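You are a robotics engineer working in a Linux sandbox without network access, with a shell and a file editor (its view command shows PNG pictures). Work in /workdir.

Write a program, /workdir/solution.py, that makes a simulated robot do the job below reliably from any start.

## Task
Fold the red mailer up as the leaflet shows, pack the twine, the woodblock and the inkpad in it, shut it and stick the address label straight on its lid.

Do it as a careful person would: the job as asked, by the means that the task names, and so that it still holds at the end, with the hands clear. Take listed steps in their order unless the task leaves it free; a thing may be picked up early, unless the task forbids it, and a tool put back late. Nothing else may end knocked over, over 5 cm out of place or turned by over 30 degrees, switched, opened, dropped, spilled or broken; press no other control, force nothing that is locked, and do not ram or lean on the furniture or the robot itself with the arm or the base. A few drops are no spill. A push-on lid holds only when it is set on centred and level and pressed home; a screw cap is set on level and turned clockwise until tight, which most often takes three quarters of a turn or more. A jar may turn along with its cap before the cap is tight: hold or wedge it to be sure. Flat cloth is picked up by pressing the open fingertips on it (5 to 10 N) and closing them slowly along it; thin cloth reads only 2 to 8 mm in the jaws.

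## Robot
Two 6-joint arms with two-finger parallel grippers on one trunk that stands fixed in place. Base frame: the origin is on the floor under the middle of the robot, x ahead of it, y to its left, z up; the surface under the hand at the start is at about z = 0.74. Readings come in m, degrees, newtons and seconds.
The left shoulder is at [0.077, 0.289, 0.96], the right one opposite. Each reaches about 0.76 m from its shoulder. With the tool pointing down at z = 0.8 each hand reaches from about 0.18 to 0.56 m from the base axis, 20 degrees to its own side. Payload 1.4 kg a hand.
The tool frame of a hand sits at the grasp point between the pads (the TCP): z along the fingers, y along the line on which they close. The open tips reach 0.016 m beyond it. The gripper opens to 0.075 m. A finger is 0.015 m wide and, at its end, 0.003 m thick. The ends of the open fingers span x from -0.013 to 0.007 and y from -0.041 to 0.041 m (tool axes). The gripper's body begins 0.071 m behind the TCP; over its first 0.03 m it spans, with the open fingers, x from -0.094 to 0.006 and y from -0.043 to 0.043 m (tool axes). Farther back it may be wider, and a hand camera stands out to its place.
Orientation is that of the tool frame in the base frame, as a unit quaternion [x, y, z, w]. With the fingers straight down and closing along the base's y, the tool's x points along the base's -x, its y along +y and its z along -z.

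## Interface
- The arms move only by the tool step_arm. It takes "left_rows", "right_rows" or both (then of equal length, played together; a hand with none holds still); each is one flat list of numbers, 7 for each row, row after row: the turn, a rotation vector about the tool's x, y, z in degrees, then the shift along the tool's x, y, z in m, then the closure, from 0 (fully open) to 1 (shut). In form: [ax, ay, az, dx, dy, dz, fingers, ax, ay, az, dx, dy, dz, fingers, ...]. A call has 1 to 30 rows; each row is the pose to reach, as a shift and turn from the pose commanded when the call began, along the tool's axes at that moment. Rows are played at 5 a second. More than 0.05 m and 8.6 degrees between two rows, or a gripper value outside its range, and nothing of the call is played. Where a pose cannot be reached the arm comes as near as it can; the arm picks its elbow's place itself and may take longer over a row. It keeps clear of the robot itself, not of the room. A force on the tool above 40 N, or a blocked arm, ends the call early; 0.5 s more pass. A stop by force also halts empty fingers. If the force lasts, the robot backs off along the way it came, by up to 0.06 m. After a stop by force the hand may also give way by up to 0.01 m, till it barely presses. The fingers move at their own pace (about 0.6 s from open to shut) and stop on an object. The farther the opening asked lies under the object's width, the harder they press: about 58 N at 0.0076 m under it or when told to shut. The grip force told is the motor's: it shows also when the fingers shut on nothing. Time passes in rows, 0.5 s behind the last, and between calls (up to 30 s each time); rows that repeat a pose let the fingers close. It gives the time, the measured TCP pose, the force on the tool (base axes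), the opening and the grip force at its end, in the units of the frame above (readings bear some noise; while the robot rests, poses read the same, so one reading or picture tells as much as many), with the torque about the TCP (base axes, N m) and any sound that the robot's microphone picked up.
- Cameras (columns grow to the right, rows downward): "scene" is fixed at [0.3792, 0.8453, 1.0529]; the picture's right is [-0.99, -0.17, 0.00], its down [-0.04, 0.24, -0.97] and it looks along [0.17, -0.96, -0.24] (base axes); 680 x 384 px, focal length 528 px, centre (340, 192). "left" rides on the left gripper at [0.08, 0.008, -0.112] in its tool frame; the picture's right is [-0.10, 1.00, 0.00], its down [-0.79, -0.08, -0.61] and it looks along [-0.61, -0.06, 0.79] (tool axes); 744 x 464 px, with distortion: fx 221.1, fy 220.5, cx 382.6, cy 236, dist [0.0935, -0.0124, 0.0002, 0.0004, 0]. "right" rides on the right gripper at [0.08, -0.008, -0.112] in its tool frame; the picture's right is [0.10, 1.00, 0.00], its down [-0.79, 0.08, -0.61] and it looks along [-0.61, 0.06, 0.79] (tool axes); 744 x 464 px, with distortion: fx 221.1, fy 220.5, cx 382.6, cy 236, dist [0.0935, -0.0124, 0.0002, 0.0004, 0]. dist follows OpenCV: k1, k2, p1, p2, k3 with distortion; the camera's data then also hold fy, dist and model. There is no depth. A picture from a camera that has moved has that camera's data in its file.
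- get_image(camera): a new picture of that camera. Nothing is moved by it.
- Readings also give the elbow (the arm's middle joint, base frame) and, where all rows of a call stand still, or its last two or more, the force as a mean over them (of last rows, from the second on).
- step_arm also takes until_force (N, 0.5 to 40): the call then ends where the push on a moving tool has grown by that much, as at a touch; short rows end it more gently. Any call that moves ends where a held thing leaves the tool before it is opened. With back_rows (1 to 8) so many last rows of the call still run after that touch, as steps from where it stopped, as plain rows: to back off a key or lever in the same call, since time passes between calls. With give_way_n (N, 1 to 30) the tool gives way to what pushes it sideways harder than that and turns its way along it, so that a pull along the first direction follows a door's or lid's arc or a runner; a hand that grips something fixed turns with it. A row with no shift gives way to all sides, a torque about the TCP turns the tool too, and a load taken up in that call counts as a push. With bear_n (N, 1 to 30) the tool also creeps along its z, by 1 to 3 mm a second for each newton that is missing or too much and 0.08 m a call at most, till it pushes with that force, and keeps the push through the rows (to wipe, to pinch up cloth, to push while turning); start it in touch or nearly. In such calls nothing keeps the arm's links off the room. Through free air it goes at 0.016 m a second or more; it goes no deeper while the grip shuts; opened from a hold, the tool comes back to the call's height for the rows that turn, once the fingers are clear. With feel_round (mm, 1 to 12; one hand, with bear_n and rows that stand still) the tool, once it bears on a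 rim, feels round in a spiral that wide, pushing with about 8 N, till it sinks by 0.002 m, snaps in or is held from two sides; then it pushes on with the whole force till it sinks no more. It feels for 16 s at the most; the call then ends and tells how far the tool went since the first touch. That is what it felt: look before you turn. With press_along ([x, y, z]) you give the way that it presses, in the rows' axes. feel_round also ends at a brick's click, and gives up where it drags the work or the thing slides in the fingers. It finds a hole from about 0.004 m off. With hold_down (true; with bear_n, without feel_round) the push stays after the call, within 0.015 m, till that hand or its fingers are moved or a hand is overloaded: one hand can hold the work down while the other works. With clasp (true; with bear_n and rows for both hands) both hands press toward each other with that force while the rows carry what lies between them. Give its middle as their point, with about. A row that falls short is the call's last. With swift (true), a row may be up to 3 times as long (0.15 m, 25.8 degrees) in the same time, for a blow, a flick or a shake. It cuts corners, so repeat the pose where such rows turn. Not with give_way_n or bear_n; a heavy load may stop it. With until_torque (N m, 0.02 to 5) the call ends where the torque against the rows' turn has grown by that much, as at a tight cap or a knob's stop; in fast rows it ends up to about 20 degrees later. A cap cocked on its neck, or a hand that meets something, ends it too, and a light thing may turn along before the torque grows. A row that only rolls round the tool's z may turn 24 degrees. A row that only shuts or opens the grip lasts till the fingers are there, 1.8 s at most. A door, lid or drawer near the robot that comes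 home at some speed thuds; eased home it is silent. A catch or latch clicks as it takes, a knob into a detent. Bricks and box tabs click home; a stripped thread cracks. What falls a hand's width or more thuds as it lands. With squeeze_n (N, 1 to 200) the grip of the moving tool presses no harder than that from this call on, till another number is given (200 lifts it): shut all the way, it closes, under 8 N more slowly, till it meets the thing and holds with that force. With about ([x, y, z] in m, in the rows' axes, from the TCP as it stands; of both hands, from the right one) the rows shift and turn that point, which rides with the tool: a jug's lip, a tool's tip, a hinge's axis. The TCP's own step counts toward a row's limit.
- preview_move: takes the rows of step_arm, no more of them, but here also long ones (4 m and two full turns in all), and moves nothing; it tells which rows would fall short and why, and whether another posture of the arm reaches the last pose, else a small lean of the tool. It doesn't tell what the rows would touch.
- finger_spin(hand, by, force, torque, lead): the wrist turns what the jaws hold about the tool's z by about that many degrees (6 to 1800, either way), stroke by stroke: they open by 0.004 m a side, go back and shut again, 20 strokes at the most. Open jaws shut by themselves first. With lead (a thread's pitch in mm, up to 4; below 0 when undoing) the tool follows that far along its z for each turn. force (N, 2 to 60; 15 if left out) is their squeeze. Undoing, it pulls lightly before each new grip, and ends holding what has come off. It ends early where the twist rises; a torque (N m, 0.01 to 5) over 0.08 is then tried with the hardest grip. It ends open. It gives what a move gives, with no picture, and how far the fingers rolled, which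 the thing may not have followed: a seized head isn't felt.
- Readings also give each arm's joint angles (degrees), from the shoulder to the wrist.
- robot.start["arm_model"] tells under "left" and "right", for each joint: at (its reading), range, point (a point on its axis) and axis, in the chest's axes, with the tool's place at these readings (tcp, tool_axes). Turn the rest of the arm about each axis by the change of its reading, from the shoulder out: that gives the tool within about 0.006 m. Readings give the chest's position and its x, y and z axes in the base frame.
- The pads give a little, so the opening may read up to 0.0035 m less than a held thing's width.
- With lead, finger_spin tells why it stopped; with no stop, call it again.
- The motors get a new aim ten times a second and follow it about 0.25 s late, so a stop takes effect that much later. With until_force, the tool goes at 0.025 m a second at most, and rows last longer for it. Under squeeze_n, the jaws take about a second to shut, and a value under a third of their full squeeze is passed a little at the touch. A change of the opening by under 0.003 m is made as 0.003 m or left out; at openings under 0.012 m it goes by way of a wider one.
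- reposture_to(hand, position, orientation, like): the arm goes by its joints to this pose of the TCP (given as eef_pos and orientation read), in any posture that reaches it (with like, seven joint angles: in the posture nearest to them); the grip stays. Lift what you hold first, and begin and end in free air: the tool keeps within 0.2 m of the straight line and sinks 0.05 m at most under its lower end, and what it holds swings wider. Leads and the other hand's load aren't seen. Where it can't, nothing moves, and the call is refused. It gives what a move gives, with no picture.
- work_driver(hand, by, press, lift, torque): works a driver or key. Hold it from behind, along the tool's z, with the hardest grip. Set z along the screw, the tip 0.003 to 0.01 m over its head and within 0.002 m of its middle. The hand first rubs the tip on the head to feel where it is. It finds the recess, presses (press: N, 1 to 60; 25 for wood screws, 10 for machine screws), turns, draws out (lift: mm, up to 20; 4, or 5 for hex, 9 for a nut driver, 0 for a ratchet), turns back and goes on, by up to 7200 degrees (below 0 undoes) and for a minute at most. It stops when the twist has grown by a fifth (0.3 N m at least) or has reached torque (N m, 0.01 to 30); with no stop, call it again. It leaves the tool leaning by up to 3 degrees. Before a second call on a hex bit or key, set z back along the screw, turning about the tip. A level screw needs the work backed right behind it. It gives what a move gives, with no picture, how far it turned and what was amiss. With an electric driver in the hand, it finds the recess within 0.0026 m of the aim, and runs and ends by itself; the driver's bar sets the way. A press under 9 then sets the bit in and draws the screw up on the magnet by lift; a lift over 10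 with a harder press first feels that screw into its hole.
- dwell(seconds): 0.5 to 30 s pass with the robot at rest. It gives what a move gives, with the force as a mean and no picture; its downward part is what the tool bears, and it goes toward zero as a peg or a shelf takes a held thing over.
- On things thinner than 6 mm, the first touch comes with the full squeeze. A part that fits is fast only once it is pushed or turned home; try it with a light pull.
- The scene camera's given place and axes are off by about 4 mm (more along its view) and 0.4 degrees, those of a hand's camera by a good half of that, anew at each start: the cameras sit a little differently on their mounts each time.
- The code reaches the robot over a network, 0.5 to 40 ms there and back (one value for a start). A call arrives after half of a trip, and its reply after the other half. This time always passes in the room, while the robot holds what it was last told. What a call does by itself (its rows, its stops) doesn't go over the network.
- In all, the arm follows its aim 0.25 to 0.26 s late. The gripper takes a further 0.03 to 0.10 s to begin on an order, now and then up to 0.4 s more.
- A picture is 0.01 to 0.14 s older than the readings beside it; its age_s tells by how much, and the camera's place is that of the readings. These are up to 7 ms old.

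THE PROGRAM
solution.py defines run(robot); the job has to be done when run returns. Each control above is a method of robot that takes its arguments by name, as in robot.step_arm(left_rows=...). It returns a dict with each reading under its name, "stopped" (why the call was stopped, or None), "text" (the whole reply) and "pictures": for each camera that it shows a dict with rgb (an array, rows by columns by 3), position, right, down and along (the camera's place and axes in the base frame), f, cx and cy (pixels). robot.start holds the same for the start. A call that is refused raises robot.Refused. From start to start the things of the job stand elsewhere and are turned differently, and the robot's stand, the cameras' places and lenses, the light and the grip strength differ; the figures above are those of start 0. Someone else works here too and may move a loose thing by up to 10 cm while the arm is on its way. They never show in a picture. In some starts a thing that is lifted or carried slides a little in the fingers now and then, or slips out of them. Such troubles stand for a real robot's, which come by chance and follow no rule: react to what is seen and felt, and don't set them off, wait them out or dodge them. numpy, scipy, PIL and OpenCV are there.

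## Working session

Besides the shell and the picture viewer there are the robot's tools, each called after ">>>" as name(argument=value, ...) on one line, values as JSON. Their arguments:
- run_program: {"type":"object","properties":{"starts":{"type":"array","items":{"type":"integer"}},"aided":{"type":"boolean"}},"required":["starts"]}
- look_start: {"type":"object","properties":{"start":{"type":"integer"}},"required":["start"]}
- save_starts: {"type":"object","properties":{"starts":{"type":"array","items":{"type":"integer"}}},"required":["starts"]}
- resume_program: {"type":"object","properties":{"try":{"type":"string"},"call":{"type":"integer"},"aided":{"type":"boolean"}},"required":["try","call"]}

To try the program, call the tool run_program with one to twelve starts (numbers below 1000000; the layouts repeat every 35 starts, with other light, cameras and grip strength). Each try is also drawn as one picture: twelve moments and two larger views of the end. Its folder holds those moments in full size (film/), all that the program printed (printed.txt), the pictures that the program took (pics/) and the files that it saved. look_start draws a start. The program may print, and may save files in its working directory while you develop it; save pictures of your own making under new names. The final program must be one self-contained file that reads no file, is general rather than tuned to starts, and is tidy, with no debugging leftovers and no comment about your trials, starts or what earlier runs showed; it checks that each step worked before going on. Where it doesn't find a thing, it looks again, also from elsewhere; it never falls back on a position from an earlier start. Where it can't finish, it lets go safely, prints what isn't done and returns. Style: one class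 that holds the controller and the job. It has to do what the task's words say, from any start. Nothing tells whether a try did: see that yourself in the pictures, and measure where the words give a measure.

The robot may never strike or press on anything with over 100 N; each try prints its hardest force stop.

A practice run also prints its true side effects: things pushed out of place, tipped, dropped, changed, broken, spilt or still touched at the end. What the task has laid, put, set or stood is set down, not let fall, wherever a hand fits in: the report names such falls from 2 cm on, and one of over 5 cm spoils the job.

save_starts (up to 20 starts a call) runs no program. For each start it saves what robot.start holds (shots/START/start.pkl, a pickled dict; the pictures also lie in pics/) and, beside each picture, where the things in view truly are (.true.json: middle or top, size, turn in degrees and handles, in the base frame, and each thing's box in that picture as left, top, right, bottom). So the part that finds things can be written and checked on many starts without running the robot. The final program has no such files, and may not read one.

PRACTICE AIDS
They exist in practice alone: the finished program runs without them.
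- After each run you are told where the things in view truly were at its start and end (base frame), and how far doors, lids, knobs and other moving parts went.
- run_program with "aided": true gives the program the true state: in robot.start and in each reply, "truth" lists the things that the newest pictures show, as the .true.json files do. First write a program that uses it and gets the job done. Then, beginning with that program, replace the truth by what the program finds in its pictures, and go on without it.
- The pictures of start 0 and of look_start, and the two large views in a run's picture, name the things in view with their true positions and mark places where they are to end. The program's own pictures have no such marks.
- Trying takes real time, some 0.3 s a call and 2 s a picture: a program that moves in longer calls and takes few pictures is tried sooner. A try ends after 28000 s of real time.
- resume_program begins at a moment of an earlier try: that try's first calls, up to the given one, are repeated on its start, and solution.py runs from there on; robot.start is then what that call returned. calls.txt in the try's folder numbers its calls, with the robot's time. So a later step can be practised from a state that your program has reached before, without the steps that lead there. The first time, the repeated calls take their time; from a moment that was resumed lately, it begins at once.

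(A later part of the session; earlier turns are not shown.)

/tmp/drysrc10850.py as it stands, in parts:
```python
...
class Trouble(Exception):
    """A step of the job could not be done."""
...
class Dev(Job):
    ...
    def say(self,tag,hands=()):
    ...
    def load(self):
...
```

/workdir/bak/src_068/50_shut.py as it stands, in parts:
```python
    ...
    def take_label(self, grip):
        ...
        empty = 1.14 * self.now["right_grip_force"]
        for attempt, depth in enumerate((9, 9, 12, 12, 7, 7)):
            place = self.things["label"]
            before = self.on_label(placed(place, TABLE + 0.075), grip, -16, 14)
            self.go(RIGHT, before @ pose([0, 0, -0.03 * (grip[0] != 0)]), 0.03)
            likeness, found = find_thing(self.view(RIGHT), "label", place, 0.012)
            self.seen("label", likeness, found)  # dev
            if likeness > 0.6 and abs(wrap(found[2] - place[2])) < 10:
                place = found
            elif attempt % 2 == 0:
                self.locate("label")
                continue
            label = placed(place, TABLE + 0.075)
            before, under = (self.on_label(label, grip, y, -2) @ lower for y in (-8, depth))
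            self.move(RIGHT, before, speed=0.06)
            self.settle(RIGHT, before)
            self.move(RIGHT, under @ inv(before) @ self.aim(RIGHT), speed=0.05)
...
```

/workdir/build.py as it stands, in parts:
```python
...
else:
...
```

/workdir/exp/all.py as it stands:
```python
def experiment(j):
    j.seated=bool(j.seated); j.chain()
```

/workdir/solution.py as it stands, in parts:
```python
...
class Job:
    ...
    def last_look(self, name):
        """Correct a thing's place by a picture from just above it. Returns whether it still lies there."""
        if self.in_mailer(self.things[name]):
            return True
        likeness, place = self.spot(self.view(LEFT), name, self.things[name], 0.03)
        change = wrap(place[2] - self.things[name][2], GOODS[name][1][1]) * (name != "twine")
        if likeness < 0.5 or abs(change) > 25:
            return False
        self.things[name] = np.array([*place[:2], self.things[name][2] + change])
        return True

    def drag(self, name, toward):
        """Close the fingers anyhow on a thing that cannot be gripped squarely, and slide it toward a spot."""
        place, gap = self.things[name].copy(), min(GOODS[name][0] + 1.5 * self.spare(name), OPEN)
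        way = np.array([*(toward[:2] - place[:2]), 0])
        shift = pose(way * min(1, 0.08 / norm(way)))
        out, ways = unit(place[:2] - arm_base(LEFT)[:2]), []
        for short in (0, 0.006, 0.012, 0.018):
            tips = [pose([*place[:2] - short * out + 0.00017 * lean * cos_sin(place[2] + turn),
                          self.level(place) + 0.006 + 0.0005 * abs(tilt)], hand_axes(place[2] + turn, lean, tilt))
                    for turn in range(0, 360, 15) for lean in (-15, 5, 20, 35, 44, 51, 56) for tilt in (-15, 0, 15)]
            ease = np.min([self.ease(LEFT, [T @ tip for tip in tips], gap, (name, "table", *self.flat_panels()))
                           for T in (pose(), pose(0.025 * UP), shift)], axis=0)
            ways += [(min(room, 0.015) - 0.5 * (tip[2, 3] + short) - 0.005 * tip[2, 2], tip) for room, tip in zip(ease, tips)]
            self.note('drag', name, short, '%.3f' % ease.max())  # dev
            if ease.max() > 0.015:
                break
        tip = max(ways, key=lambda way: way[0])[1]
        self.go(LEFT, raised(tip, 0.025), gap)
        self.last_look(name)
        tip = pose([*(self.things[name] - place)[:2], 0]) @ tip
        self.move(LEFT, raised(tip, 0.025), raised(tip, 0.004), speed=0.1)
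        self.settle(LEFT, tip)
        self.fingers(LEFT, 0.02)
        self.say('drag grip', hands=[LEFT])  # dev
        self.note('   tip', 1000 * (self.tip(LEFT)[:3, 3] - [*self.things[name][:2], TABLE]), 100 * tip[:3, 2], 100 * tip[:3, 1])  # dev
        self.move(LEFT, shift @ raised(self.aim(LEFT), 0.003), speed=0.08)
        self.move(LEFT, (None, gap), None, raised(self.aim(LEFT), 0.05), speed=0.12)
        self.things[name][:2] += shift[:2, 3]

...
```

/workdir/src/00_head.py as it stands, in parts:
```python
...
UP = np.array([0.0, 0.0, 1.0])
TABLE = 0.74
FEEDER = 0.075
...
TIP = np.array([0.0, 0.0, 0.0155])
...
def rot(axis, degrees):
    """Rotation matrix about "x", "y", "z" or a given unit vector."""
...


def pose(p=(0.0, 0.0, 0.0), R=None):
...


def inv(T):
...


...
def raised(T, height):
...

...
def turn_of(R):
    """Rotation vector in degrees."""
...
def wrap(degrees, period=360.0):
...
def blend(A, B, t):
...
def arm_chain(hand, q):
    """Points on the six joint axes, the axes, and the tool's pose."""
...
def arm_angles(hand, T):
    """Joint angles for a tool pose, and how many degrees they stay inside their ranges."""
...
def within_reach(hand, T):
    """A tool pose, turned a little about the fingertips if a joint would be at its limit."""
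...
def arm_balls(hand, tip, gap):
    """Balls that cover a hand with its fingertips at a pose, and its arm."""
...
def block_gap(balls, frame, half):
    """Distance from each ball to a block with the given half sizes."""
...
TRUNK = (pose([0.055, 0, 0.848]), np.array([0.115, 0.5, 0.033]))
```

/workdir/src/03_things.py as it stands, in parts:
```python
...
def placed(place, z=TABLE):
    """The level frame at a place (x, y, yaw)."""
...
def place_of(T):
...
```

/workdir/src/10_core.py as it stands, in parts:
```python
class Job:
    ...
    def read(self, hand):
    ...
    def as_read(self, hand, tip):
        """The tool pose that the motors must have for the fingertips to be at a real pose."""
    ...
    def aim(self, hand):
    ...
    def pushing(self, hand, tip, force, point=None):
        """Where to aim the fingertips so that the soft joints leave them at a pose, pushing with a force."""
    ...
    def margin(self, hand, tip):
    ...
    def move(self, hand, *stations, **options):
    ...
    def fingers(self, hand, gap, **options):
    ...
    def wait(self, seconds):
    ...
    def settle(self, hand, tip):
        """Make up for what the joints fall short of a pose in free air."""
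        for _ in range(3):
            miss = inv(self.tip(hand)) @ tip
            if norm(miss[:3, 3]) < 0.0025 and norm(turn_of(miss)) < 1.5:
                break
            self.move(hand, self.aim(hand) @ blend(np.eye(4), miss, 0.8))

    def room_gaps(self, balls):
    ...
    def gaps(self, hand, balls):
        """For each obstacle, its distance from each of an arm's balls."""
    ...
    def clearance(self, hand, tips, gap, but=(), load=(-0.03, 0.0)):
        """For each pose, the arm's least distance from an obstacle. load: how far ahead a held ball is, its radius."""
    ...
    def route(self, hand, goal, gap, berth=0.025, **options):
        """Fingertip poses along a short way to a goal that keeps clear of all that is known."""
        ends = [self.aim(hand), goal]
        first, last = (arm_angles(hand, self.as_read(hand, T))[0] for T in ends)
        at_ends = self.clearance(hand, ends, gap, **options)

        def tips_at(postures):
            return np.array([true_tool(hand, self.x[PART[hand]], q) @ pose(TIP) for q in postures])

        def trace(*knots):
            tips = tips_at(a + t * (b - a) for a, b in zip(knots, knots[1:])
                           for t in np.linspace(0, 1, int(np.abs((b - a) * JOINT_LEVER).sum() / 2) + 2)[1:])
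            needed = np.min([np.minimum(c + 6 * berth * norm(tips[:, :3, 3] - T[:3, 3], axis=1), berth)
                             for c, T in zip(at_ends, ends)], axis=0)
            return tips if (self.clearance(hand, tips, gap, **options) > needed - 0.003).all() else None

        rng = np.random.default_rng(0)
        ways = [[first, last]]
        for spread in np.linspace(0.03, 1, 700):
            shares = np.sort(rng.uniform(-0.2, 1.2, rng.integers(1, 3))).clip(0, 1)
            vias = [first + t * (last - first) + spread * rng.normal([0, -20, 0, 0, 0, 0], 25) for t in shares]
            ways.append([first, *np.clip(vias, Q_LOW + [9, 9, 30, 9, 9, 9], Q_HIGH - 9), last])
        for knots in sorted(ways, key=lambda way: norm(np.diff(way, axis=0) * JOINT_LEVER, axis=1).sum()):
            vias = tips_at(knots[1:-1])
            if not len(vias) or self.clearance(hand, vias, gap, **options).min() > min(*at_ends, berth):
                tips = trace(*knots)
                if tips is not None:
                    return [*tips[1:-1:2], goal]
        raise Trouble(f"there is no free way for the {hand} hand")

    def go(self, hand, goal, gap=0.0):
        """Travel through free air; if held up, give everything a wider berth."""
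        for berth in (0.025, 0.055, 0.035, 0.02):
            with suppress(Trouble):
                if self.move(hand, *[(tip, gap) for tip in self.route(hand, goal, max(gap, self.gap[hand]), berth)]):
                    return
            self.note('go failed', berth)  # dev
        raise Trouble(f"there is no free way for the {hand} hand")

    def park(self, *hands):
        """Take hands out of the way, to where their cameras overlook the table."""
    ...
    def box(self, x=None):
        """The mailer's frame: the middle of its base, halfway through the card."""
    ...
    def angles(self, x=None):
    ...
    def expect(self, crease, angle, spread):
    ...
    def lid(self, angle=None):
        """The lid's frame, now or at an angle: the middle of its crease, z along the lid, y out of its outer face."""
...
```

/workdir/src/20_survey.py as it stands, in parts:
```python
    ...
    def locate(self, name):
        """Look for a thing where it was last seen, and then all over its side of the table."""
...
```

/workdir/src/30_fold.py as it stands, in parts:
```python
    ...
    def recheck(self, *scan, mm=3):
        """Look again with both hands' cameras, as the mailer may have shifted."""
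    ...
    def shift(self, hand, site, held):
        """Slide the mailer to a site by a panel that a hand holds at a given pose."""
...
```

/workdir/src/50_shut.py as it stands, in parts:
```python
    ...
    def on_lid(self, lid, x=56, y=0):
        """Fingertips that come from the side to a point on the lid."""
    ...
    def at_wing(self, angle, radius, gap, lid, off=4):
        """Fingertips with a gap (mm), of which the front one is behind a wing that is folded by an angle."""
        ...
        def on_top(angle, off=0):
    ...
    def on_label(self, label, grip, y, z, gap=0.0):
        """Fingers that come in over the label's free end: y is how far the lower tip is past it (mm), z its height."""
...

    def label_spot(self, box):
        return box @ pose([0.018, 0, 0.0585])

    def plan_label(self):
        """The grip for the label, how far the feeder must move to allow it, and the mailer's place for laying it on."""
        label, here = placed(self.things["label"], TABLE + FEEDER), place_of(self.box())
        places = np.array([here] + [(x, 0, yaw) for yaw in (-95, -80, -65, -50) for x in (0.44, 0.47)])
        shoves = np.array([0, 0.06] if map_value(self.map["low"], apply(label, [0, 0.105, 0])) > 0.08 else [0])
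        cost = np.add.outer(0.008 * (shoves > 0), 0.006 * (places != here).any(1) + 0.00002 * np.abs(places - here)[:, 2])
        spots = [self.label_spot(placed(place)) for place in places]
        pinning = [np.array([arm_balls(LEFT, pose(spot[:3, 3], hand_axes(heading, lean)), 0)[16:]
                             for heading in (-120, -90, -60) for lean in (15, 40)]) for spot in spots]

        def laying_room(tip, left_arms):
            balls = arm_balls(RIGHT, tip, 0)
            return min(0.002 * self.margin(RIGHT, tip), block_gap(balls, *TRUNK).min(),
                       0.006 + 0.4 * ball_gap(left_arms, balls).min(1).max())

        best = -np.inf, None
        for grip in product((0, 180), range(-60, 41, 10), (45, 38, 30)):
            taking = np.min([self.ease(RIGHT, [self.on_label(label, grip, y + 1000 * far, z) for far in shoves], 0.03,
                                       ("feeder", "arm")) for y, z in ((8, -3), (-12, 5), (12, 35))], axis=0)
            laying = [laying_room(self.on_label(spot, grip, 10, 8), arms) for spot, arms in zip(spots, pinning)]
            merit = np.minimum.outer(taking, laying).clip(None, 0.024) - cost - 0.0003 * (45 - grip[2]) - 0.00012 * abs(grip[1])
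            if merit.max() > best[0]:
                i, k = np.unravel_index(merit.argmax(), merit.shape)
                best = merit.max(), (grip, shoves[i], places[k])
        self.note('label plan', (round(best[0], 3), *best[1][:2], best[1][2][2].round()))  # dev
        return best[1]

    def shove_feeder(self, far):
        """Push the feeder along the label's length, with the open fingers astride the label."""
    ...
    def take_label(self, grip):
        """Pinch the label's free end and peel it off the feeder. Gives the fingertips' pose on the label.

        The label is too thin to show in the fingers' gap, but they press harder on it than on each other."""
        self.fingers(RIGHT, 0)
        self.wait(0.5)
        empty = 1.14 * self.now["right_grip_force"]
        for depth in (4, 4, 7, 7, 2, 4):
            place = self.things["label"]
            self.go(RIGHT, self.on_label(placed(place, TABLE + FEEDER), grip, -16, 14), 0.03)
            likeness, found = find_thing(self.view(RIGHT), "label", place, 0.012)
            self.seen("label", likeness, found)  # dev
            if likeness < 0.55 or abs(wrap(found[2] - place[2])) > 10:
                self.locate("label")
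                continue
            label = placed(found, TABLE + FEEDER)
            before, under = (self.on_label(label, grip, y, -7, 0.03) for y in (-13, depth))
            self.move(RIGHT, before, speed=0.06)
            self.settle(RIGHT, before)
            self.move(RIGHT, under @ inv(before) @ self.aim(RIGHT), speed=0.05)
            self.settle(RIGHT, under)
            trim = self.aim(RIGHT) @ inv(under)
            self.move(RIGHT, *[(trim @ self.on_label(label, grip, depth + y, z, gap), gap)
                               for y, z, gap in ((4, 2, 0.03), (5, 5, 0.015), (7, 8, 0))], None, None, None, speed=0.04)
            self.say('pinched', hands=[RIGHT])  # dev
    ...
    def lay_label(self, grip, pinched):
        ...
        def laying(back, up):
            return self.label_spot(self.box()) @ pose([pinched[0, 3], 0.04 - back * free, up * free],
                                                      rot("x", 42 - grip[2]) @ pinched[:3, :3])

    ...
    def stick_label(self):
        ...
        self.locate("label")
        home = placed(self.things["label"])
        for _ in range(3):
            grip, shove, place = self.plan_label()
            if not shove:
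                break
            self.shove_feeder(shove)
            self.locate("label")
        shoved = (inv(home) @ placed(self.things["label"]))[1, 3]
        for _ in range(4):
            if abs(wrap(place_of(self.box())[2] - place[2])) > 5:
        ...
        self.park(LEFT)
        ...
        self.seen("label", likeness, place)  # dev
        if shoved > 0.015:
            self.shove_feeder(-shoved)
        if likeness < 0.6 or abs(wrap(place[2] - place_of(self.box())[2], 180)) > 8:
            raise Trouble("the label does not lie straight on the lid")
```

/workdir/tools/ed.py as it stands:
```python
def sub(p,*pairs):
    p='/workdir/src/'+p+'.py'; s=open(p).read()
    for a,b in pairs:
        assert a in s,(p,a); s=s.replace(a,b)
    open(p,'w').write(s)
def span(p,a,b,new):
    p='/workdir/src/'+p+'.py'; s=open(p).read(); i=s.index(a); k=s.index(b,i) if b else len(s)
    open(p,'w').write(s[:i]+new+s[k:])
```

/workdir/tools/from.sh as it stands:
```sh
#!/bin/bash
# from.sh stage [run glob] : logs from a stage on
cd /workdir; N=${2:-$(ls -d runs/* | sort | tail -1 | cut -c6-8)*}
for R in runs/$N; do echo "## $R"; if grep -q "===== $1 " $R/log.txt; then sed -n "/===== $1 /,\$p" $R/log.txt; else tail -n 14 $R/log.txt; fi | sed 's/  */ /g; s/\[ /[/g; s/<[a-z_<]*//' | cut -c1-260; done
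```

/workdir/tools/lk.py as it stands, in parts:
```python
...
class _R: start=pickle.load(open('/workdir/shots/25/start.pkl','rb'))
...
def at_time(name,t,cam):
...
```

```bash
cd /workdir && bash tools/from.sh 11 082_start37 | tail -14 | cut -c1-160; bash tools/from.sh 10 082_start41 | head -5; bash tools/from.sh 12 082_start42 | head -30 | cut -c1-120; bash tools/from.sh 12 082_start39| cut -c1-140;  bash tools/from.sh 12 082_start55| cut -c1-140; bash tools/from.sh 12 082_start45| head -16| cut -c1-140
```

```text
[652] over: lid 56 tuck 116 |box [450 -11 -88 0] |l [-61 2 92] F[0 6 2] g4.1/51 |r [2 -27 87] F[3 -6 1] g0.0/39
[654] tuck: tuck 109 |l [-61 4 93] F[0 1 0] g4.1/52 |r [0 -33 85] F[2 -4 2] g0.0/39
[655] lower: lid 64 tuck 106 |l [-62 -1 83] F[0 1 4] g4.1/51 |r [-1 -37 70] F[1 -1 2] g0.0/40
[656] lower: lid 70 tuck 103 |l [-63 -3 77] F[0 4 -0] g4.0/51 |r [-1 -40 60] F[1 -2 2] g0.0/39
[657] lower: lid 74 tuck 101 |l [-63 -5 71] F[1 1 3] g4.0/51 |r [-3 -42 53] F[0 -0 1] g0.0/40
[658] off: back 91 
[667] wall: |l [-59 -14 72] F[1 1 3] g4.0/51 |r [86 -12 58] F[0 1 17] g0.0/39
[669] out: Lwing 103 |box [448 -8 -88 0] |l [-113 -36 81] F[2 1 -4] g11.8/0 |r [85 -12 58] F[-0 -1 16] g0.0/39
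[670] look#145 tuck_in err [-0 1 -0] Lwing 171/103
[679] pressed: lid 91 tuck 88 |r [22 -35 56] F[1 -0 3] g0.0/40
[681] look#147 tuck_in err [-1 0 -0] lid 81/91
[681] EXC Trouble('the lid would not stay shut') ['experiment: j.seated=bool(j.seated); j.chain()', 'tuck_in: raise Trouble("the lid would not stay shut")']
[681] END real 968: front 89 back 91 lid 91 tuck 88 Lfe 90 Louter 90 Ltop 86 Linner 93 Lwing 103 Rfe 90 Router 90 Rtop 82 Rinner 97 Rwing 102 
 rel twi [19 23 12] 160 t0 woo [-30 -5 12] -88 t0 ink [23 -27 12] 0 t0 add [282 27 75] -19 t0
## runs/082_start41
[615] ===== 10 fold the wings real 881
[623] look#148 grip_card err [-8 2 1] 
[627] grip: lid -10 |box [448 -20 -108 0] |r [55 79 127] F[0 -1 1] g2.0/51
[628] go failed 0.025
## runs/082_start42
[668] ===== 12 stick the label on real 970
[678] seen label 0.87 [686 -412] err [6 8] 1 z815 tilt0
[678] label plan (np.float64(0.018), (0, -50, 45), np.float64(0.0), np.float64(-90.0))
[688] seen label 0.51 [683 -414] err [3 6] 2 z815 tilt0
[692] seen label 0.90 [686 -417] err [6 3] 0 z815 tilt0
[697] seen label 0.55 [684 -414] err [4 6] 2 z815 tilt0
[702] seen label 0.90 [686 -416] err [6 5] 0 z815 tilt0
[707] seen label 0.49 [681 -408] err [1 12] -128 z815 tilt0
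[712] seen label 0.91 [686 -416] err [6 5] 0 z815 tilt0
[717] seen label 0.50 [681 -408] err [1 12] -125 z815 tilt0
[722] seen label 0.90 [687 -416] err [7 5] 0 z815 tilt0
[727] seen label 0.52 [683 -414] err [3 6] 2 z815 tilt0
[732] seen label 0.90 [686 -417] err [6 3] 0 z815 tilt0
[737] seen label 0.55 [684 -414] err [4 6] 2 z815 tilt0
[742] seen label 0.90 [686 -417] err [6 3] 0 z815 tilt0
[742] EXC Trouble('the label would not come off its feeder') ['experiment: j.seated=bool(j.seated); j.chain()', 'stick_l
[742] END real 1046: front 89 back 91 lid 91 tuck 89 Lfe 90 Louter 90 Ltop 85 Lwing 103 Router 90 Rtop 84 Rinner 95 Rwin
 rel twi [18 26 12] 82 t0 woo [-31 -3 12] 91 t0 ink [22 -25 12] -179 t0 add [405 220 75] -38 t0
## runs/082_start39
[665] ===== 12 stick the label on real 973
[677] seen label 0.87 [251 -387] err [5 -1] 0 z815 tilt0
[677] label plan (np.float64(-0.004), (180, -60, 45), np.float64(0.06), np.float64(-50.0))
[687] shoved [-1 17 -7] [-20.9, 2.4, 11.3]
[691] seen label 0.88 [291 -392] err [4 -3] 0 z815 tilt0
[691] label plan (np.float64(0.005), (0, -20, 38), np.float64(0.06), np.float64(-65.0))
 !![701] stopped in row 25 (right hand): the arm was blocked (hand on something outside); shove_feeder
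[703] shoved [-2 -1 -2] [2.3, -1.0, -0.5]
[709] seen label 0.83 [317 -393] err [4 -3] 0 z815 tilt0
[709] label plan (np.float64(0.008), (180, -50, 38), np.float64(0.0), np.float64(-50.0))
[722] slid: |box [437 10 -50 0] |l [-96 -44 58] F[-1 4 8] g0.0/39 |r [75 38 59] F[4 -6 5] g0.0/41
[742] seen label 0.72 [319 -396] err [6 -6] -1 z815 tilt0
[746] pinched: |r [208 -371 83] F[1 1 2] g0.4/53
[746] pinch [1 -29 9] 46
[749] peeled: |r [197 -383 178] F[1 -0 -1] g0.4/53
[758] laid: |r [19 -23 94] F[-2 -6 20] g0.4/53
[758] dabs 0.028
[766] pinned: |l [17 14 59] F[0 1 6] g0.0/38 |r [20 -22 94] F[-1 -5 20] g0.4/53
 !![774] right hand out of reach, : row 5 (row 5: the arm would meet the other arm; short by 0.018 m and 4.0 degrees) park
[776] go failed 0.025
[783] dabs 0.060
[802] dabbed: 
[805] seen label 0.90 [433 -27] err [2 -6] 0 z799 tilt2
[816] shoved [1 26 -22] [16.2, -3.0, 4.7]
[830] DONE
[830] END real 1174: front 89 back 91 lid 92 tuck 88 Louter 90 Ltop 86 Linner 93 Lwing 103 Router 90 Rtop 84 Rinner 95 Rwing 102 
 rel twi [18 26 12] 43 t0 woo [-29 -5 12] -89 t0 ink [22 -29 12] -89 t0 add [20 -25 59] 4 t2
## runs/082_start55
[734] ===== 12 stick the label on real 1091
[746] seen label 0.85 [238 -463] err [1 2] 0 z815 tilt0
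[746] label plan (np.float64(0.002), (180, -50, 45), np.float64(0.06), np.float64(-65.0))
[756] shoved [-2 27 -8] [-19.4, 5.7, 5.0]
[760] seen label 0.87 [284 -481] err [1 0] -1 z815 tilt0
[760] label plan (np.float64(0.008), (180, -50, 38), np.float64(0.0), np.float64(-50.0))
[775] slid: |box [479 12 -70 0] |l [-110 -49 50] F[1 6 -1] g0.0/43 |r [65 54 59] F[3 -6 5] g0.0/38
[782] slid: |box [433 4 -53 0] |l [-100 -42 58] F[-1 6 12] g0.0/42 |r [84 -55 58] F[1 5 8] g0.0/38
[801] seen label 0.68 [287 -485] err [4 -4] -4 z815 tilt0
[806] pinched: |r [277 -424 82] F[-0 -0 2] g0.3/55
[806] pinch [-1 -25 8] 44
[810] peeled: |r [260 -433 180] F[0 -1 -2] g0.3/55
[818] laid: |r [16 -18 94] F[-2 -5 20] g0.3/55
[818] dabs 0.026
[827] pinned: |l [16 12 60] F[-2 -3 6] g0.0/42 |r [16 -19 93] F[-2 -6 20] g0.3/55
[841] dabs 0.060
[863] dabbed: lid 92 tuck 88 
[866] seen label 0.87 [424 -29] err [3 -4] 0 z799 tilt2
[876] shoved [1 41 -21] [13.6, -5.7, 5.3]
[891] DONE
[891] END real 1264: front 89 back 91 lid 92 Louter 90 Ltop 85 Linner 94 Lwing 103 Router 90 Rtop 84 Rinner 96 Rwing 102 
 rel twi [49 61 12] -162 t0 woo [-9 51 12] 70 t0 ink [37 14 12] -18 t0 add [17 -26 59] 6 t2
## runs/082_start45
[711] ===== 12 stick the label on real 1020
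[720] seen label 0.80 [400 -309] err [4 6] -1 z815 tilt0
[720] label plan (np.float64(0.016), (180, 0, 45), np.float64(0.0), np.float64(-93.0))
[729] seen label 0.81 [402 -310] err [7 5] 1 z815 tilt0
 !![732] stopped in row 5 (right hand): the force on the tool passed its limit at 40 N ; take_label
[734] pinched: |r [275 -41 86] F[0 -0 -0] g0.3/55
[734] pinch [2 -27 12] 50
[737] peeled: |r [263 -54 178] F[-0 1 -0] g0.3/55
[744] laid: |box [432 -29 -94 0] |r [18 -29 68] F[1 0 3] g0.3/55
[744] dabs 0.009
[752] pinned: |l [18 14 60] F[-2 -2 9] g0.0/39 |r [20 -25 68] F[1 0 2] g0.3/54
[761] dabs 0.060
[780] dabbed: 
[782] seen label 0.97 [433 -45] err [4 5] -180 z799 tilt2
[793] DONE
```

```bash
cd /workdir && sed -n '1,/def on_label/p' src/50_shut.py
```

```text
    # ------------------------------------------------------------------ shutting

    def on_lid(self, lid, x=56, y=0):
        """Fingertips that come from the side to a point on the lid."""
        return self.at([x, y, 71], *((180, 60) if self.mirror > 0 else (0, -60)), 0, lid)

    def at_wing(self, angle, radius, gap, lid, off=4):
        """Fingertips with a gap (mm), of which the front one is behind a wing that is folded by an angle."""
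        c, s = cos_sin(angle)
        return self.on_lid(lid, 77 + radius * c + off * s, -radius * s + off * c + gap / 2)

    def at_tuck(self, angle, radius, lid, off=3):
        """Fingertips behind the tuck flap that is folded by an angle. They roll along with it."""
        c, s = cos_sin(angle)
        point = self.at([0, -radius * s + off * c, 110 + radius * c + off * s], frame=lid)[:3, 3]
        return pose(point, self.at([0, 0, 0], 180, 25, np.interp(angle, (0, 114), (15, -40)))[:3, :3])

    def push_flap(self, hand, pushes):
        """Push on a flap (fingertip pose, gap, force) while the other hand holds the lid against it."""
        holder = OTHER[hand]
        calm = self.aim(holder)
        self.play({hand: [(self.pushing(hand, tip, force), gap) for tip, gap, force in pushes],
                   holder: [self.pushing(holder, calm, -0.8 * force, tip[:3, 3]) for tip, _, force in pushes]},
                  speed=0.07, in_step=True)
        return calm

    def fold_wing(self, hand):
        """Fold a wing flat onto the lid and pinch it there, so that it later springs back to just past square."""
        self.mirror, name = -SIDE[hand], f"{hand} wing"
        for force in (3.5, 5, 6):
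            self.go(hand, self.at_wing(0, 41, 0, self.lid(), 22))
            self.recheck((name, -10, 120))
            lid = self.lid()
            calm = self.push_flap(hand, [(self.at_wing(angle, radius, gap, lid), gap / 1000,
                                          -force * lid[:3, :2] @ (cos_sin(90 - angle) * [self.mirror, 1]))
                                         for angle, radius, gap in WING_STROKE])
            self.say('folded', hands=HANDS)  # dev
            self.play({hand: [(self.on_lid(lid), 0.012), None], OTHER[hand]: [calm]}, speed=0.05)
            self.fingers(hand, 0)
            self.say('pinch', hands=[hand])  # dev
            if 0.003 < self.now[f"{hand}_finger_gap"] < 0.007:
                self.expect(name, 172, 2)
                return
            self.let_go(hand, 0.03, 0.09)
        raise Trouble(f"the {name} would not fold")

    def fold_wings(self):
        """Fold both wings and, holding the lid by the left one, lower it until the box takes the right one in."""
        self.mirror = 1
        self.park(LEFT)
        turn = self.on_lid(self.lid(-9))[:3, :3]
        self.grip_card(RIGHT, lambda: pose(self.on_lid(self.lid())[:3, 3], turn), 0.055, 0.085)
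        self.things = {"label": self.things["label"]}
        self.move(RIGHT, self.pushing(RIGHT, self.on_lid(self.lid(8)), -4 * UP), None)
        self.expect("lid", 6, 3)
        self.fold_wing(LEFT)
        grip = self.on_lid(pose())
        self.let_go(RIGHT, 0.04, 0.09)
        self.move(LEFT, self.pushing(LEFT, self.lid() @ grip, -4 * UP))
        for seconds in (6, 15):
            self.fold_wing(RIGHT)
            self.wait(seconds)
            self.let_go(RIGHT, 0.014, 0.07)
            self.expect("right wing", 100, 5)
            self.recheck(("right wing", 40, 125))
            if self.angles()["right wing"] > 88:
                break
        self.move(LEFT, *[self.pushing(LEFT, self.lid(angle) @ grip, -4 * UP) for angle in (20, 32, 44, 55)], speed=0.06)
        self.say('lowered', hands=[LEFT])  # dev
        self.expect("lid", 53, 4)
        self.go(RIGHT, self.at_tuck(0, 44, self.lid(), 22))
        self.recheck(mm=4)

    def tuck_in(self):
        """Fold the tuck flap, lead it in behind the front wall and press the lid down."""
        lid = self.lid()
        grip = inv(lid) @ self.tip(LEFT)
        self.note('grip', 1000 * grip[:3, 3], turn_of(inv(pose(R=hand_axes(180, -60))) @ grip))  # dev

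        def held():
            return self.tip(LEFT) @ inv(grip)

        calm = self.push_flap(RIGHT, [(self.at_tuck(angle, radius, lid), 0, -force * lid[:3, 1:3] @ cos_sin(angle))
                                      for angle, radius, force in TUCK_STROKE])
        self.wait(2)
        self.say('over', hands=HANDS)  # dev
        self.play({LEFT: [calm], RIGHT: [self.at_tuck(124, 32, lid)]}, speed=0.06)
        self.move(RIGHT, self.ahead(RIGHT, self.at_tuck(124, 32, held())))
        self.say('tuck', hands=HANDS)  # dev
        for angle in (9, 6, 5):
            lower = held() @ pose(R=rot("x", angle))
            self.play({LEFT: [lower @ inv(held()) @ self.aim(LEFT)],
                       RIGHT: [self.ahead(RIGHT, self.at_tuck(104 + 2 * angle, 31, lower))]}, speed=0.04)
            self.say('lower', hands=HANDS)  # dev
        self.move(RIGHT, *[pose(self.way([0, -0.025, z])) @ self.tip(RIGHT) for z in (0.015, 0.05)])
        self.say('off')  # dev
        self.expect("lid", 72, 3)
        self.expect("tuck", 100, 4)
        for _ in range(3):
            self.go(RIGHT, self.at([105, -25, 110], 90, 20, 20))
            self.recheck(mm=6)
            if apply(inv(self.box()), self.tip(LEFT)[:3, 3])[0] < -0.092:
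                break
            self.move(RIGHT, self.at([88, -10, 72], 90, 20, 20))
            self.press(RIGHT, self.at([85, -10, 60], 90, 20, 20))
            self.say('wall', hands=HANDS)  # dev
            self.move(LEFT, (self.tip(LEFT), 0.012), None, self.tip(LEFT) @ pose([0, 0, -0.06]), speed=0.06)
            self.say('out', hands=HANDS)  # dev
            self.move(RIGHT, self.tip(RIGHT) @ pose([0, 0, -0.03]))

        def on_top(angle, off=0):
            return pose(self.at([20, 2 + off, 92], frame=self.lid(angle))[:3, 3], above[:3, :3])

        above = self.at([95, -20, 150], 90, 20, 20)
        self.move(RIGHT, above, on_top(55, 20))
        self.move(RIGHT, on_top(72), on_top(80), on_top(90), self.pushing(RIGHT, on_top(91), -4 * UP), speed=0.05)
        self.wait(4)
        self.say('pressed', hands=[RIGHT])  # dev
        self.move(RIGHT, on_top(90, 60), speed=0.08)
        for crease, angle, spread in (("lid", 90, 3), ("tuck", 90, 1), ("left wing", 98, 1), ("front", 89, 1)):
            self.expect(crease, angle, spread)
        self.recheck(("lid", 45, 93))
        if self.angles()["lid"] < 82:
            raise Trouble("the lid would not stay shut")

    # ------------------------------------------------------------------ labelling

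    def on_label(self, label, grip, y, z, gap=0.0):
```

```bash
cd /workdir && bash tools/from.sh 1 082_start46 | sed -n '2,28p' | cut -c1-130; cat > /tmp/a.py <<'E'
exec(open('/workdir/tools/lk.py').read())
R,nl=at_time('082_start41',623,'left')
j=R.j; j.__dict__.update(pickle.load(open(R.dir+'/ck_10.pkl','rb'))[1]); j.x=R.L[nl]['x']; j.things={'label':j.things['label']}
j.mirror=1; j.cmd[RIGHT]=j.as_read(RIGHT,j.on_lid(j.lid(7))); j.cmd[LEFT]=arm_chain(LEFT,R.V[nl]['q'])[2]
j.read=lambda h:j.cmd[h]; j.gap={LEFT:0,RIGHT:0}; j.expect('lid',6,3); j.mirror=-1
goal=j.at_wing(0,41,0,j.lid(),22)
for T in(j.aim(LEFT),goal):
    G=j.gaps(LEFT,arm_balls(LEFT,T,0)); print(arm_angles(LEFT,j.as_read(LEFT,T)),[(n,G[n].argmin(),'%.0f'%(1000*G[n].min())) for n in sorted(G,key=lambda k:G[k].min())[:3]])
print(j.sites['lid']*[1000,1000,1],place_of(j.box())*[1000,1000,1])
E
python3 /tmp/a.py; sed -n '/^SITES/,/^[A-Z]/p' src/0*.py | cut -c1-170; sed -n '/def choose_site/,/def plan_slide/p' src/27_site.py; grep -h "|box" runs/082_start41/log.txt | tail -8 | sed 's/  */ /g' | grep -o "^.[0-9]*. [a-z]*\||box[^]]*" | tr '\n' ' '
```

```text
[65] ===== 1 lay the blank ready real 83
[65] site [430 -30 6] 0.025
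[65] site [430 45 -80] 0.019
[65] site [440 -40 -100] 0.025
[65] site [410 -30 -105] 0.019
[70] seen woodblock 0.89 [442 232] err [-5 0] -1 z749 tilt0
[70] aside woodblock [535 265] room 0.053 ease 0.071 180 20 -60
[74] seen woodblock 0.71 [442 235] err [-5 3] 2 z749 tilt0
[77] gripped: |l [-235 143 3] F[3 1 -1] g35.4/54
[78] lifted: |l [-235 144 37] F[-1 -1 -1] g35.4/54
[85] down: |l [-199 236 3] F[3 4 5] g35.4/54
[90] seen inkpad 0.92 [248 20] err [-5 -1] 2 z749 tilt0
[90] aside inkpad [625 260] room 0.055 ease 0.022 270 26 0
[94] seen inkpad 0.92 [247 22] err [-6 1] 0 z749 tilt0
[98] gripped: |l [-184 -140 5] F[-0 0 1] g33.0/54
[99] lifted: |l [-184 -142 38] F[1 0 -2] g33.0/54
[107] down: |l [-138 306 5] F[4 3 7] g33.0/54
[113] seen twine 0.87 [264 213] err [-7 1] 0 z749 tilt0
[113] aside twine [285 260] room 0.052 ease 0.030 280 20 -90
[117] seen twine 0.86 [288 218] err [-17 -4] 0 z749 tilt0
 !![119] stopped in row 4 (left hand): the force on the tool passed its limit at 45 N ; pick_up
 !![122] stopped in row 1 (left hand): the force on the tool passed its limit at 50 N ; settle
 !![125] stopped in row 1 (left hand): the force on the tool passed its limit at 50 N ; settle
 !![128] stopped in row 1 (left hand): the force on the tool passed its limit at 51 N ; settle
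[130] gripped: |l [-311 18 17] F[-0 -2 2] g35.9/0
[131] lifted: |l [-315 13 38] F[1 0 -2] g35.9/0
[131] lost: |l [-315 13 38] F[1 0 -2] g35.9/0
(array([-10, -10, 117, 64, 77, -66]), np.float64(23.600753005525604)) [('trunk', np.int64(0), '127'), ('table', np.int64(8), '201'), ('left top', np.int64(0), '248')]
(array([6, 86, 14, 93, 32, 67]), np.float64(-19.903675886593177)) [('left wing', np.int64(9), '10'), ('lid', np.int64(8), '42'), ('tuck', np.int64(8), '47')]
[420 -15 -105] [430 -17 -107]
SITES = {
    "walls": ((0.43, -0.03, 6),
              {RIGHT: [((30, -135, 8), 0, 0, 45), ((22, -135, 8), 0, 0, 45), ((30, -72, 4), 0, 12, -25)],
               LEFT: [((0, 288, 8), 0, 0, -48), ((0, 25, 197), 0, 16, -10), ((0, 228, 167), 0, 0, -40),
                      ((22, 15, 20), 0, 0, -36), ((-69, -59, 62), 0, 27, -2)]},
              FLAT, [(30, -125), (-35, 282), (0, 285), (-70, -56), (-70, 56)]),
    RIGHT: ((0.44, 0.0, -80), {RIGHT: SIDE_POSES, LEFT: [((-50, -56, 23), 0, 27, 0)]}, FLAPS, CORNERS),
    LEFT: ((0.44, -0.04, -100),
           {RIGHT: [((85, 0, 6), 90, 30, 0)],
            LEFT: [((-x, y, z), 180 - heading, lean, -tilt) for (x, y, z), heading, lean, tilt in SIDE_POSES]},
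           FLAPS.clip(None, 0.09), CORNERS),
    "lid": ((0.42, 0.0, -105), {RIGHT: [((132, 83, 168), 180, 60, 9), ((0, -25, 90), 180, 25, -40)],
                                LEFT: [((-120, 72, 130), 180, -60, -6), ((24, -55, 102), 90, 18, 0),
                                       ((18, -36, 88), 90, 36, 0), ((24, -28, 10), 90, 18, 0), ((-55, -15, 76), 180, -60, -72)]},
            FLAPS.clip(-0.09, 0.09), CORNERS),
}

# Spots on the flat blank (mm) that fingertips may bear on to slide it, and the point that it is turned about.
BLANK_SPOTS = [(s * x, y, 2) for s in (-1, 1) for x, y in
    def choose_site(self, usual, poses, outline, supports):
        """The place near the usual one that leaves the hands room for some poses and the mailer on the table."""
        best = -np.inf, None
        shifts = [np.array([x, y, yaw]) for x in np.arange(-0.12, 0.055, 0.01) for y in np.arange(-0.21, 0.22, 0.015)
                  for yaw in range(-35, 21, 5)]
        for cost, shift in sorted((np.sqrt(norm(shift * [0.2, 0.08, 0.0006]) * 0.01), tuple(shift)) for shift in shifts):
            if 0.025 - cost < best[0]:
                break
            place = np.add(usual, shift)
            box = placed(place)
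            room = min(0.025, self.card_room(box, outline)[0],
                       map_value(self.map["edge"], apply(box, np.c_[supports, np.zeros(len(supports))] / 1000)).min())
            if room - cost > best[0]:
                room = min(room, *(gaps.min() for gaps in self.room_gaps(self.site_balls(place, poses)).values()))
            if room - cost > best[0]:
                room = min(room, *(0.002 * self.margin(hand, self.at(*station, box))
                                   for hand in HANDS for station in poses[hand]))
            if room - cost > best[0]:
                best = room - cost, place
        self.note('site', best[1] * [1000, 1000, 1], '%.3f' % best[0])  # dev
        return best[1]

    def plan_slide(self, goal):
[434] ear |box [449 -37 -101 0 [461] tipped |box [450 -39 -100 8 [464] under |box [450 -38 -101 1 [476] squeezed |box [451 -41 -101 0 [518] gripped |box [432 -16 -106 0 [576] down |box [438 -19 -108 0 [627] grip |box [448 -20 -108 0 [628]  |box [443 -20 -108 0 
```

```bash
cd /workdir && python3 - <<'E'
import sys; sys.path.insert(0,'tools')
from ed import *
sub('10_core',
('''        ends = [self.aim(hand), goal]
        first, last = (arm_angles(hand, self.as_read(hand, T))[0] for T in ends)
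        at_ends = self.clearance(hand, ends, gap, **options)

        def tips_at''','''        def tips_at'''),
('''        rng = np.random.default_rng(0)
        ways = [[first, last]]
''','''        first, last = (arm_angles(hand, within_reach(hand, self.as_read(hand, T)))[0] for T in (self.aim(hand), goal))
        ends = tips_at((first, last))
        at_ends = self.clearance(hand, ends, gap, **options)
        rng, ways = np.random.default_rng(0), [[first, last]]
'''),
('''            if norm(miss[:3, 3]) < 0.0025 and norm(turn_of(miss)) < 1.5:
                break
            self.move(hand, self.aim(hand) @ blend(np.eye(4), miss, 0.8))
''','''            near = norm(miss[:3, 3]) < 0.0025 and norm(turn_of(miss)) < 1.5
            if near or not self.move(hand, self.aim(hand) @ blend(np.eye(4), miss, 0.8)):
                break
'''))
sub('25_goods',
('if likeness < 0.5 or abs(change) > 25:','if likeness < 0.5 or abs(change) > 25 or norm((place - self.things[name])[:2]) > 0.014:'),
('''        self.move(LEFT, raised(tip, 0.025), raised(tip, 0.004), speed=0.1)
        self.settle(LEFT, tip)
        self.fingers(LEFT, width''','''        if not self.move(LEFT, raised(tip, 0.025), raised(tip, 0.004), speed=0.1):
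            return False
        self.settle(LEFT, tip)
        self.fingers(LEFT, width'''))
sub('50_shut',
('''        self.things = {"label": self.things["label"]}
''','''        self.things = {"label": self.things["label"]}
        self.shift(RIGHT, "lid", self.on_lid(self.lid(6)))
'''),
('''        self.move(RIGHT, above, on_top(55, 20))
        self.move(RIGHT, on_top(72), on_top(80), on_top(90), self.pushing(RIGHT, on_top(91), -4 * UP), speed=0.05)
        self.wait(4)
        self.say('pressed', hands=[RIGHT])  # dev
        self.move(RIGHT, on_top(90, 60), speed=0.08)
        for crease, angle, spread in (("lid", 90, 3), ("tuck", 90, 1), ("left wing", 98, 1), ("front", 89, 1)):
            self.expect(crease, angle, spread)
        self.recheck(("lid", 45, 93))
        if self.angles()["lid"] < 82:
            raise Trouble("the lid would not stay shut")
''','''        for force in (4, 6, 8):
            self.move(RIGHT, above, on_top(55, 20))
            self.move(RIGHT, on_top(72), on_top(80), on_top(90), self.pushing(RIGHT, on_top(91), -force * UP), speed=0.05)
            self.wait(4)
            self.say('pressed', hands=[RIGHT])  # dev
            self.move(RIGHT, on_top(90, 60), speed=0.08)
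            for crease, angle, spread in (("lid", 90, 3), ("tuck", 90, 1), ("left wing", 98, 1), ("front", 89, 1)):
                self.expect(crease, angle, spread)
            self.recheck(("lid", 45, 93))
            if self.angles()["lid"] > 82:
                return
            self.park(LEFT)
        raise Trouble("the lid would not stay shut")
'''),
('''        def laying_room(tip, left_arms):
            balls = arm_balls(RIGHT, tip, 0)
            return min(0.002 * self.margin(RIGHT, tip), block_gap(balls, *TRUNK).min(),
''','''        def laying_room(grip, spot, left_arms):
            tip = self.on_label(spot, (*grip[:2], 42), 10, 8)
            balls = arm_balls(RIGHT, tip, 0)
            bulk = balls[norm(balls[:, :3] - tip[:3, 3], axis=1) > 0.06]
            return min(0.002 * self.margin(RIGHT, tip), block_gap(bulk, *TRUNK).min(), (bulk[:, 2] - bulk[:, 3]).min() - TABLE,
                       block_gap(bulk, spot @ pose(-LABEL_SPOT), (0.089, 0.058, 0.06)).min(),
'''),
('laying_room(self.on_label(spot, grip, 10, 8), arms)','laying_room(grip, spot, arms)'),
('''    def label_spot(self, box):
        return box @ pose([0.018, 0, 0.0585])
''','''    def label_spot(self):
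        return self.box() @ pose(LABEL_SPOT)
'''),
('self.label_spot(placed(place))','placed(place) @ pose(LABEL_SPOT)'),
('self.label_spot(self.box())','self.label_spot()'),
('''        for depth in (4, 4, 7, 7, 2, 4):
            place = self.things["label"]
''','''        for attempt, depth in enumerate((4, 4, 7, 7, 2, 2, 4, 4)):
            place = self.things["label"]
'''),
('''            if likeness < 0.55 or abs(wrap(found[2] - place[2])) > 10:
                self.locate("label")
                continue
            label = placed(found, TABLE + FEEDER)
''','''            if likeness > 0.55 and abs(wrap(found[2] - place[2])) < 10:
                place = (*found[:2], place[2] + 0.3 * wrap(found[2] - place[2]))
            elif attempt % 2 == 0:
                self.locate("label")
                continue
            label = placed(place, TABLE + FEEDER)
'''))
E
grep -n "^FEEDER" src/*.py; grep -n "def within_reach" -A12 src/00_head.py; grep -n "def block_gap" -A4 src/0*.py
```

```text
src/00_head.py:17:FEEDER = 0.075
127:def within_reach(hand, T):
128-    """A tool pose, turned a little about the fingertips if a joint would be at its limit."""
129-    for _ in range(16):
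130-        if arm_angles(hand, T)[1] > 1:
131-            return T
132-        T = max((T @ pose(TIP, rot(axis, step)) @ pose(-TIP) for axis in "xyz" for step in (-1.5, 1.5)),
133-                key=lambda near: arm_angles(hand, near)[1])
134-    raise Trouble(f"the {hand} arm cannot reach that far")
135-
136-
137-def hand_axes(heading, lean=0.0, tilt=0.0):
138-    """Tool orientation. The gripper's bulge faces the heading; lean swings the fingertips toward the heading,
139-    tilt swings them to its left."""
src/00_head.py:166:def block_gap(balls, frame, half):
src/00_head.py-167-    """Distance from each ball to a block with the given half sizes."""
src/00_head.py-168-    beyond = np.abs(apply(inv(frame), balls[..., :3])) - half
src/00_head.py-169-    return norm(beyond.clip(0), axis=-1) + beyond.max(-1).clip(None, 0) - balls[..., 3]
src/00_head.py-170-
```

```bash
cd /workdir && python3 - <<'E'
import sys; sys.path.insert(0,'tools')
from ed import *
sub('50_shut',('place = (*found[:2], place[2] + 0.3 * wrap(found[2] - place[2]))','place = found'))
sub('00_head',('FEEDER = 0.075\n','FEEDER = 0.075\nLABEL_SPOT = np.array([0.018, 0.0, 0.0585])\n'))
E
grep -n "def arm_angles" -A26 src/00_head.py; grep -n "^Q_" src/00_head.py; cat >> /tmp/a.py <<'E'
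T=j.as_read(LEFT,goal)
for _ in range(16):
    T = max((T @ pose(TIP, rot(axis, step)) @ pose(-TIP) for axis in "xyz" for step in (-1.5, 1.5)), key=lambda near: arm_angles(LEFT, near)[1]); print('%.1f'%arm_angles(LEFT,T)[1],end=' ')
E
python3 /tmp/a.py | tail -1;  python3 tools/labelplan.py | awk '{print $1,$2,$3,$4,$5,$7,$(NF-2),$(NF-1),$NF}'
```

```text
107:def arm_angles(hand, T):
108-    """Joint angles for a tool pose, and how many degrees they stay inside their ranges."""
109-    s = SIDE[hand]
110-    wrist = apply(T, [-HAND_OFF, 0, -HAND]) - arm_base(hand)
111-    heading = np.degrees(np.arctan2(wrist[1], wrist[0]))
112-    R = rot("z", -heading) @ T[:3, :3]
113-    pitch = np.degrees(np.arctan2(R[0, 2], R[2, 2])) % 360
114-    swing = np.degrees(np.arcsin(np.clip(-R[1, 2], -1, 1)))
115-    roll = np.degrees(np.arctan2(R[1, 0], R[1, 1]))
116-    out = np.hypot(*wrist[:2]) - SHOULDER - WRIST * np.sin(np.radians(pitch))
117-    up = wrist[2] - WRIST * np.cos(np.radians(pitch))
118-    fore = np.hypot(FORE, FORE_OFF)
119-    cosine = (out ** 2 + up ** 2 - UPPER ** 2 - fore ** 2) / (2 * UPPER * fore)
120-    bend = np.arccos(np.clip(cosine, -1, 1))
121-    lift = np.degrees(np.arctan2(out, up) - np.arctan2(fore * np.sin(bend), UPPER + fore * np.cos(bend)))
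122-    elbow = np.degrees(bend + np.arctan2(FORE_OFF, FORE))
123-    q = np.array([-s * heading, lift, elbow, pitch - lift - elbow, 90 - s * swing, -s * roll])
124-    margin = min((q - Q_LOW).min(), (Q_HIGH - q).min(), np.degrees(bend) - 12 - 100 * max(cosine - 1, 0))
125-    return q, margin
126-
127-
128-def within_reach(hand, T):
129-    """A tool pose, turned a little about the fingertips if a joint would be at its limit."""
130-    for _ in range(16):
131-        if arm_angles(hand, T)[1] > 1:
132-            return T
133-        T = max((T @ pose(TIP, rot(axis, step)) @ pose(-TIP) for axis in "xyz" for step in (-1.5, 1.5)),
23:Q_LOW = np.array([-148.0, -88.0, 2.0, -88.0, 2.0, -118.0])
24:Q_HIGH = np.array([173.0, 118.0, 175.0, 88.0, 178.0, 118.0])
-13.8 5.0 14.5 21.6 27.3 28.7 29.7 30.7 31.6 33.1 34.0 34.6 34.8 36.1 35.8 36.7 068_start0 ((0.016), (0, 0, 45), (-50.0)) 7 -94] 1.6sTraceback (most recent call last):
  File "/workdir/tools/labelplan.py", line 5, in <module>
    j.box_moved(1,1,p); T=j.on_label(j.label_spot(j.box()),g,14,9); j.cmd[RIGHT]=j.as_read(RIGHT,T); j.note=lambda *a:0
                                     ~~~~~~~~~~~~^^^^^^^^^
TypeError: Job.label_spot() takes 1 positional argument but 2 were given
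```

```bash
cd /workdir && sed -i 's/j.label_spot(j.box())/j.label_spot()/; s#runs/07\[38\]\*/ck_12.pkl.)#runs/07[38]*/ck_12.pkl'"'"')+glob.glob("runs/082*/ck_12.pkl")#' tools/labelplan.py && sed -i 's/(0.025, 0.055, 0.035, 0.02)/(0.025, 0.055, 0.035, 0.01)/' src/10_core.py && python3 tools/labelplan.py | awk '{print $1,$2,$3,$4,$5,$6,$7,$(NF-2),$(NF-1),$NF}' | tr -d '(),' | paste - - ; cat > /tmp/b.py <<'E'
exec(open('/workdir/tools/lk.py').read())
for d in('082_start39','082_start55'):
  for far in(.03,.06,.09,.12,.15):
    j=Job(_R()); j.__dict__.update(pickle.load(open('runs/%s/ck_12.pkl'%d,'rb'))[1]); j.read=lambda h:j.cmd[h]; j.note=lambda *a:print(d,far,str(a[1]).replace('np.float64','')); j.mirror=1
    j.things['label']=place_of(placed(j.things['label'])@pose([0,far,0])); j.plan_label()
E
python3 /tmp/b.py
```

```text
068_start0 0.016 0 0 45 0.0 -50.0 56 91 80	068_start1 0.014 180 0 45 0.0 -94.0 27 65 51
068_start12 0.016 0 0 45 0.0 -50.0 56 91 80	068_start13 0.013 180 -10 45 0.0 -91.0 13 58 38
068_start14 0.016 0 0 45 0.0 -50.0 48 89 75	068_start15 0.014 0 0 38 0.0 -50.0 58 100 90
068_start5 0.016 0 0 45 0.0 -50.0 48 89 75	068_start9 0.016 0 0 45 0.0 -50.0 48 89 75
073_start16 0.016 0 0 45 0.0 -50.0 56 91 80	073_start17 0.015 0 0 45 0.0 -50.0 56 91 80
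073_start21 0.016 0 0 45 0.0 -50.0 48 89 75	073_start22 0.016 0 0 45 0.0 -50.0 56 91 80
073_start23 0.016 0 0 45 0.0 -50.0 56 91 80	073_start24 0.013 180 -10 45 0.0 -95.0 10 55 31
073_start26 0.016 0 0 45 0.0 -50.0 56 91 80	073_start4 -0.009 180 -30 30 0.06 -96.0 -11 -21 -21
078_start8 0.016 0 0 45 0.0 -50.0 56 91 80	082_start38 0.016 0 0 45 0.0 -50.0 56 91 80
082_start39 -0.008 180 -30 38 0.06 -95.0 4 17 -12	082_start42 0.014 180 40 45 0.0 -90.0 60 94 81
082_start45 0.014 180 0 45 0.0 -93.0 28 68 57	082_start46 0.016 0 -10 45 0.0 -50.0 49 88 75
082_start53 0.016 0 0 45 0.0 -50.0 56 91 80	082_start55 -0.007 180 -30 38 0.06 -94.0 3 18 -9
082_start60 0.016 0 0 45 0.0 -50.0 56 91 80	
082_start39 0.03 ((0.003), (0, -10, 30), (0.06), (-50.0))
082_start39 0.06 ((0.008), (0, -10, 45), (0.06), (-50.0))
082_start39 0.09 ((0.011), (0, -10, 30), (0.0), (-50.0))
082_start39 0.12 ((0.016), (0, -10, 45), (0.0), (-50.0))
082_start39 0.15 ((0.016), (0, 0, 45), (0.0), (-50.0))
082_start55 0.03 ((0.002), (180, 0, 38), (0.06), (-94.0))
082_start55 0.06 ((0.006), (0, -10, 38), (0.06), (-50.0))
082_start55 0.09 ((0.01), (180, 0, 38), (0.0), (-94.0))
082_start55 0.12 ((0.014), (0, -10, 38), (0.0), (-50.0))
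082_start55 0.15 ((0.016), (0, 0, 45), (0.0), (-50.0))
```

```bash
cd /workdir && python3 - <<'E'
import sys; sys.path.insert(0,'tools')
from ed import *
sub('50_shut',
('''        for _ in range(3):
            grip, shove, place = self.plan_label()
            if not shove:
''','''        for attempt in range(5):
            grip, shove, place = self.plan_label()
            if not shove or attempt == 4:
'''),
('''        shoved = (inv(home) @ placed(self.things["label"]))[1, 3]
''','''        shoved = attempt > 0
'''),
('''        if shoved > 0.015:
            self.shove_feeder(-shoved)
''','''        for _ in range(3):
            astray = (inv(home) @ placed(self.things["label"]))[1, 3]
            if shoved and astray > 0.015:
                self.shove_feeder(-astray)
'''))
E
python3 build.py exp/all.py; cp -r src bak/src_083
```

```text
(no output)
```

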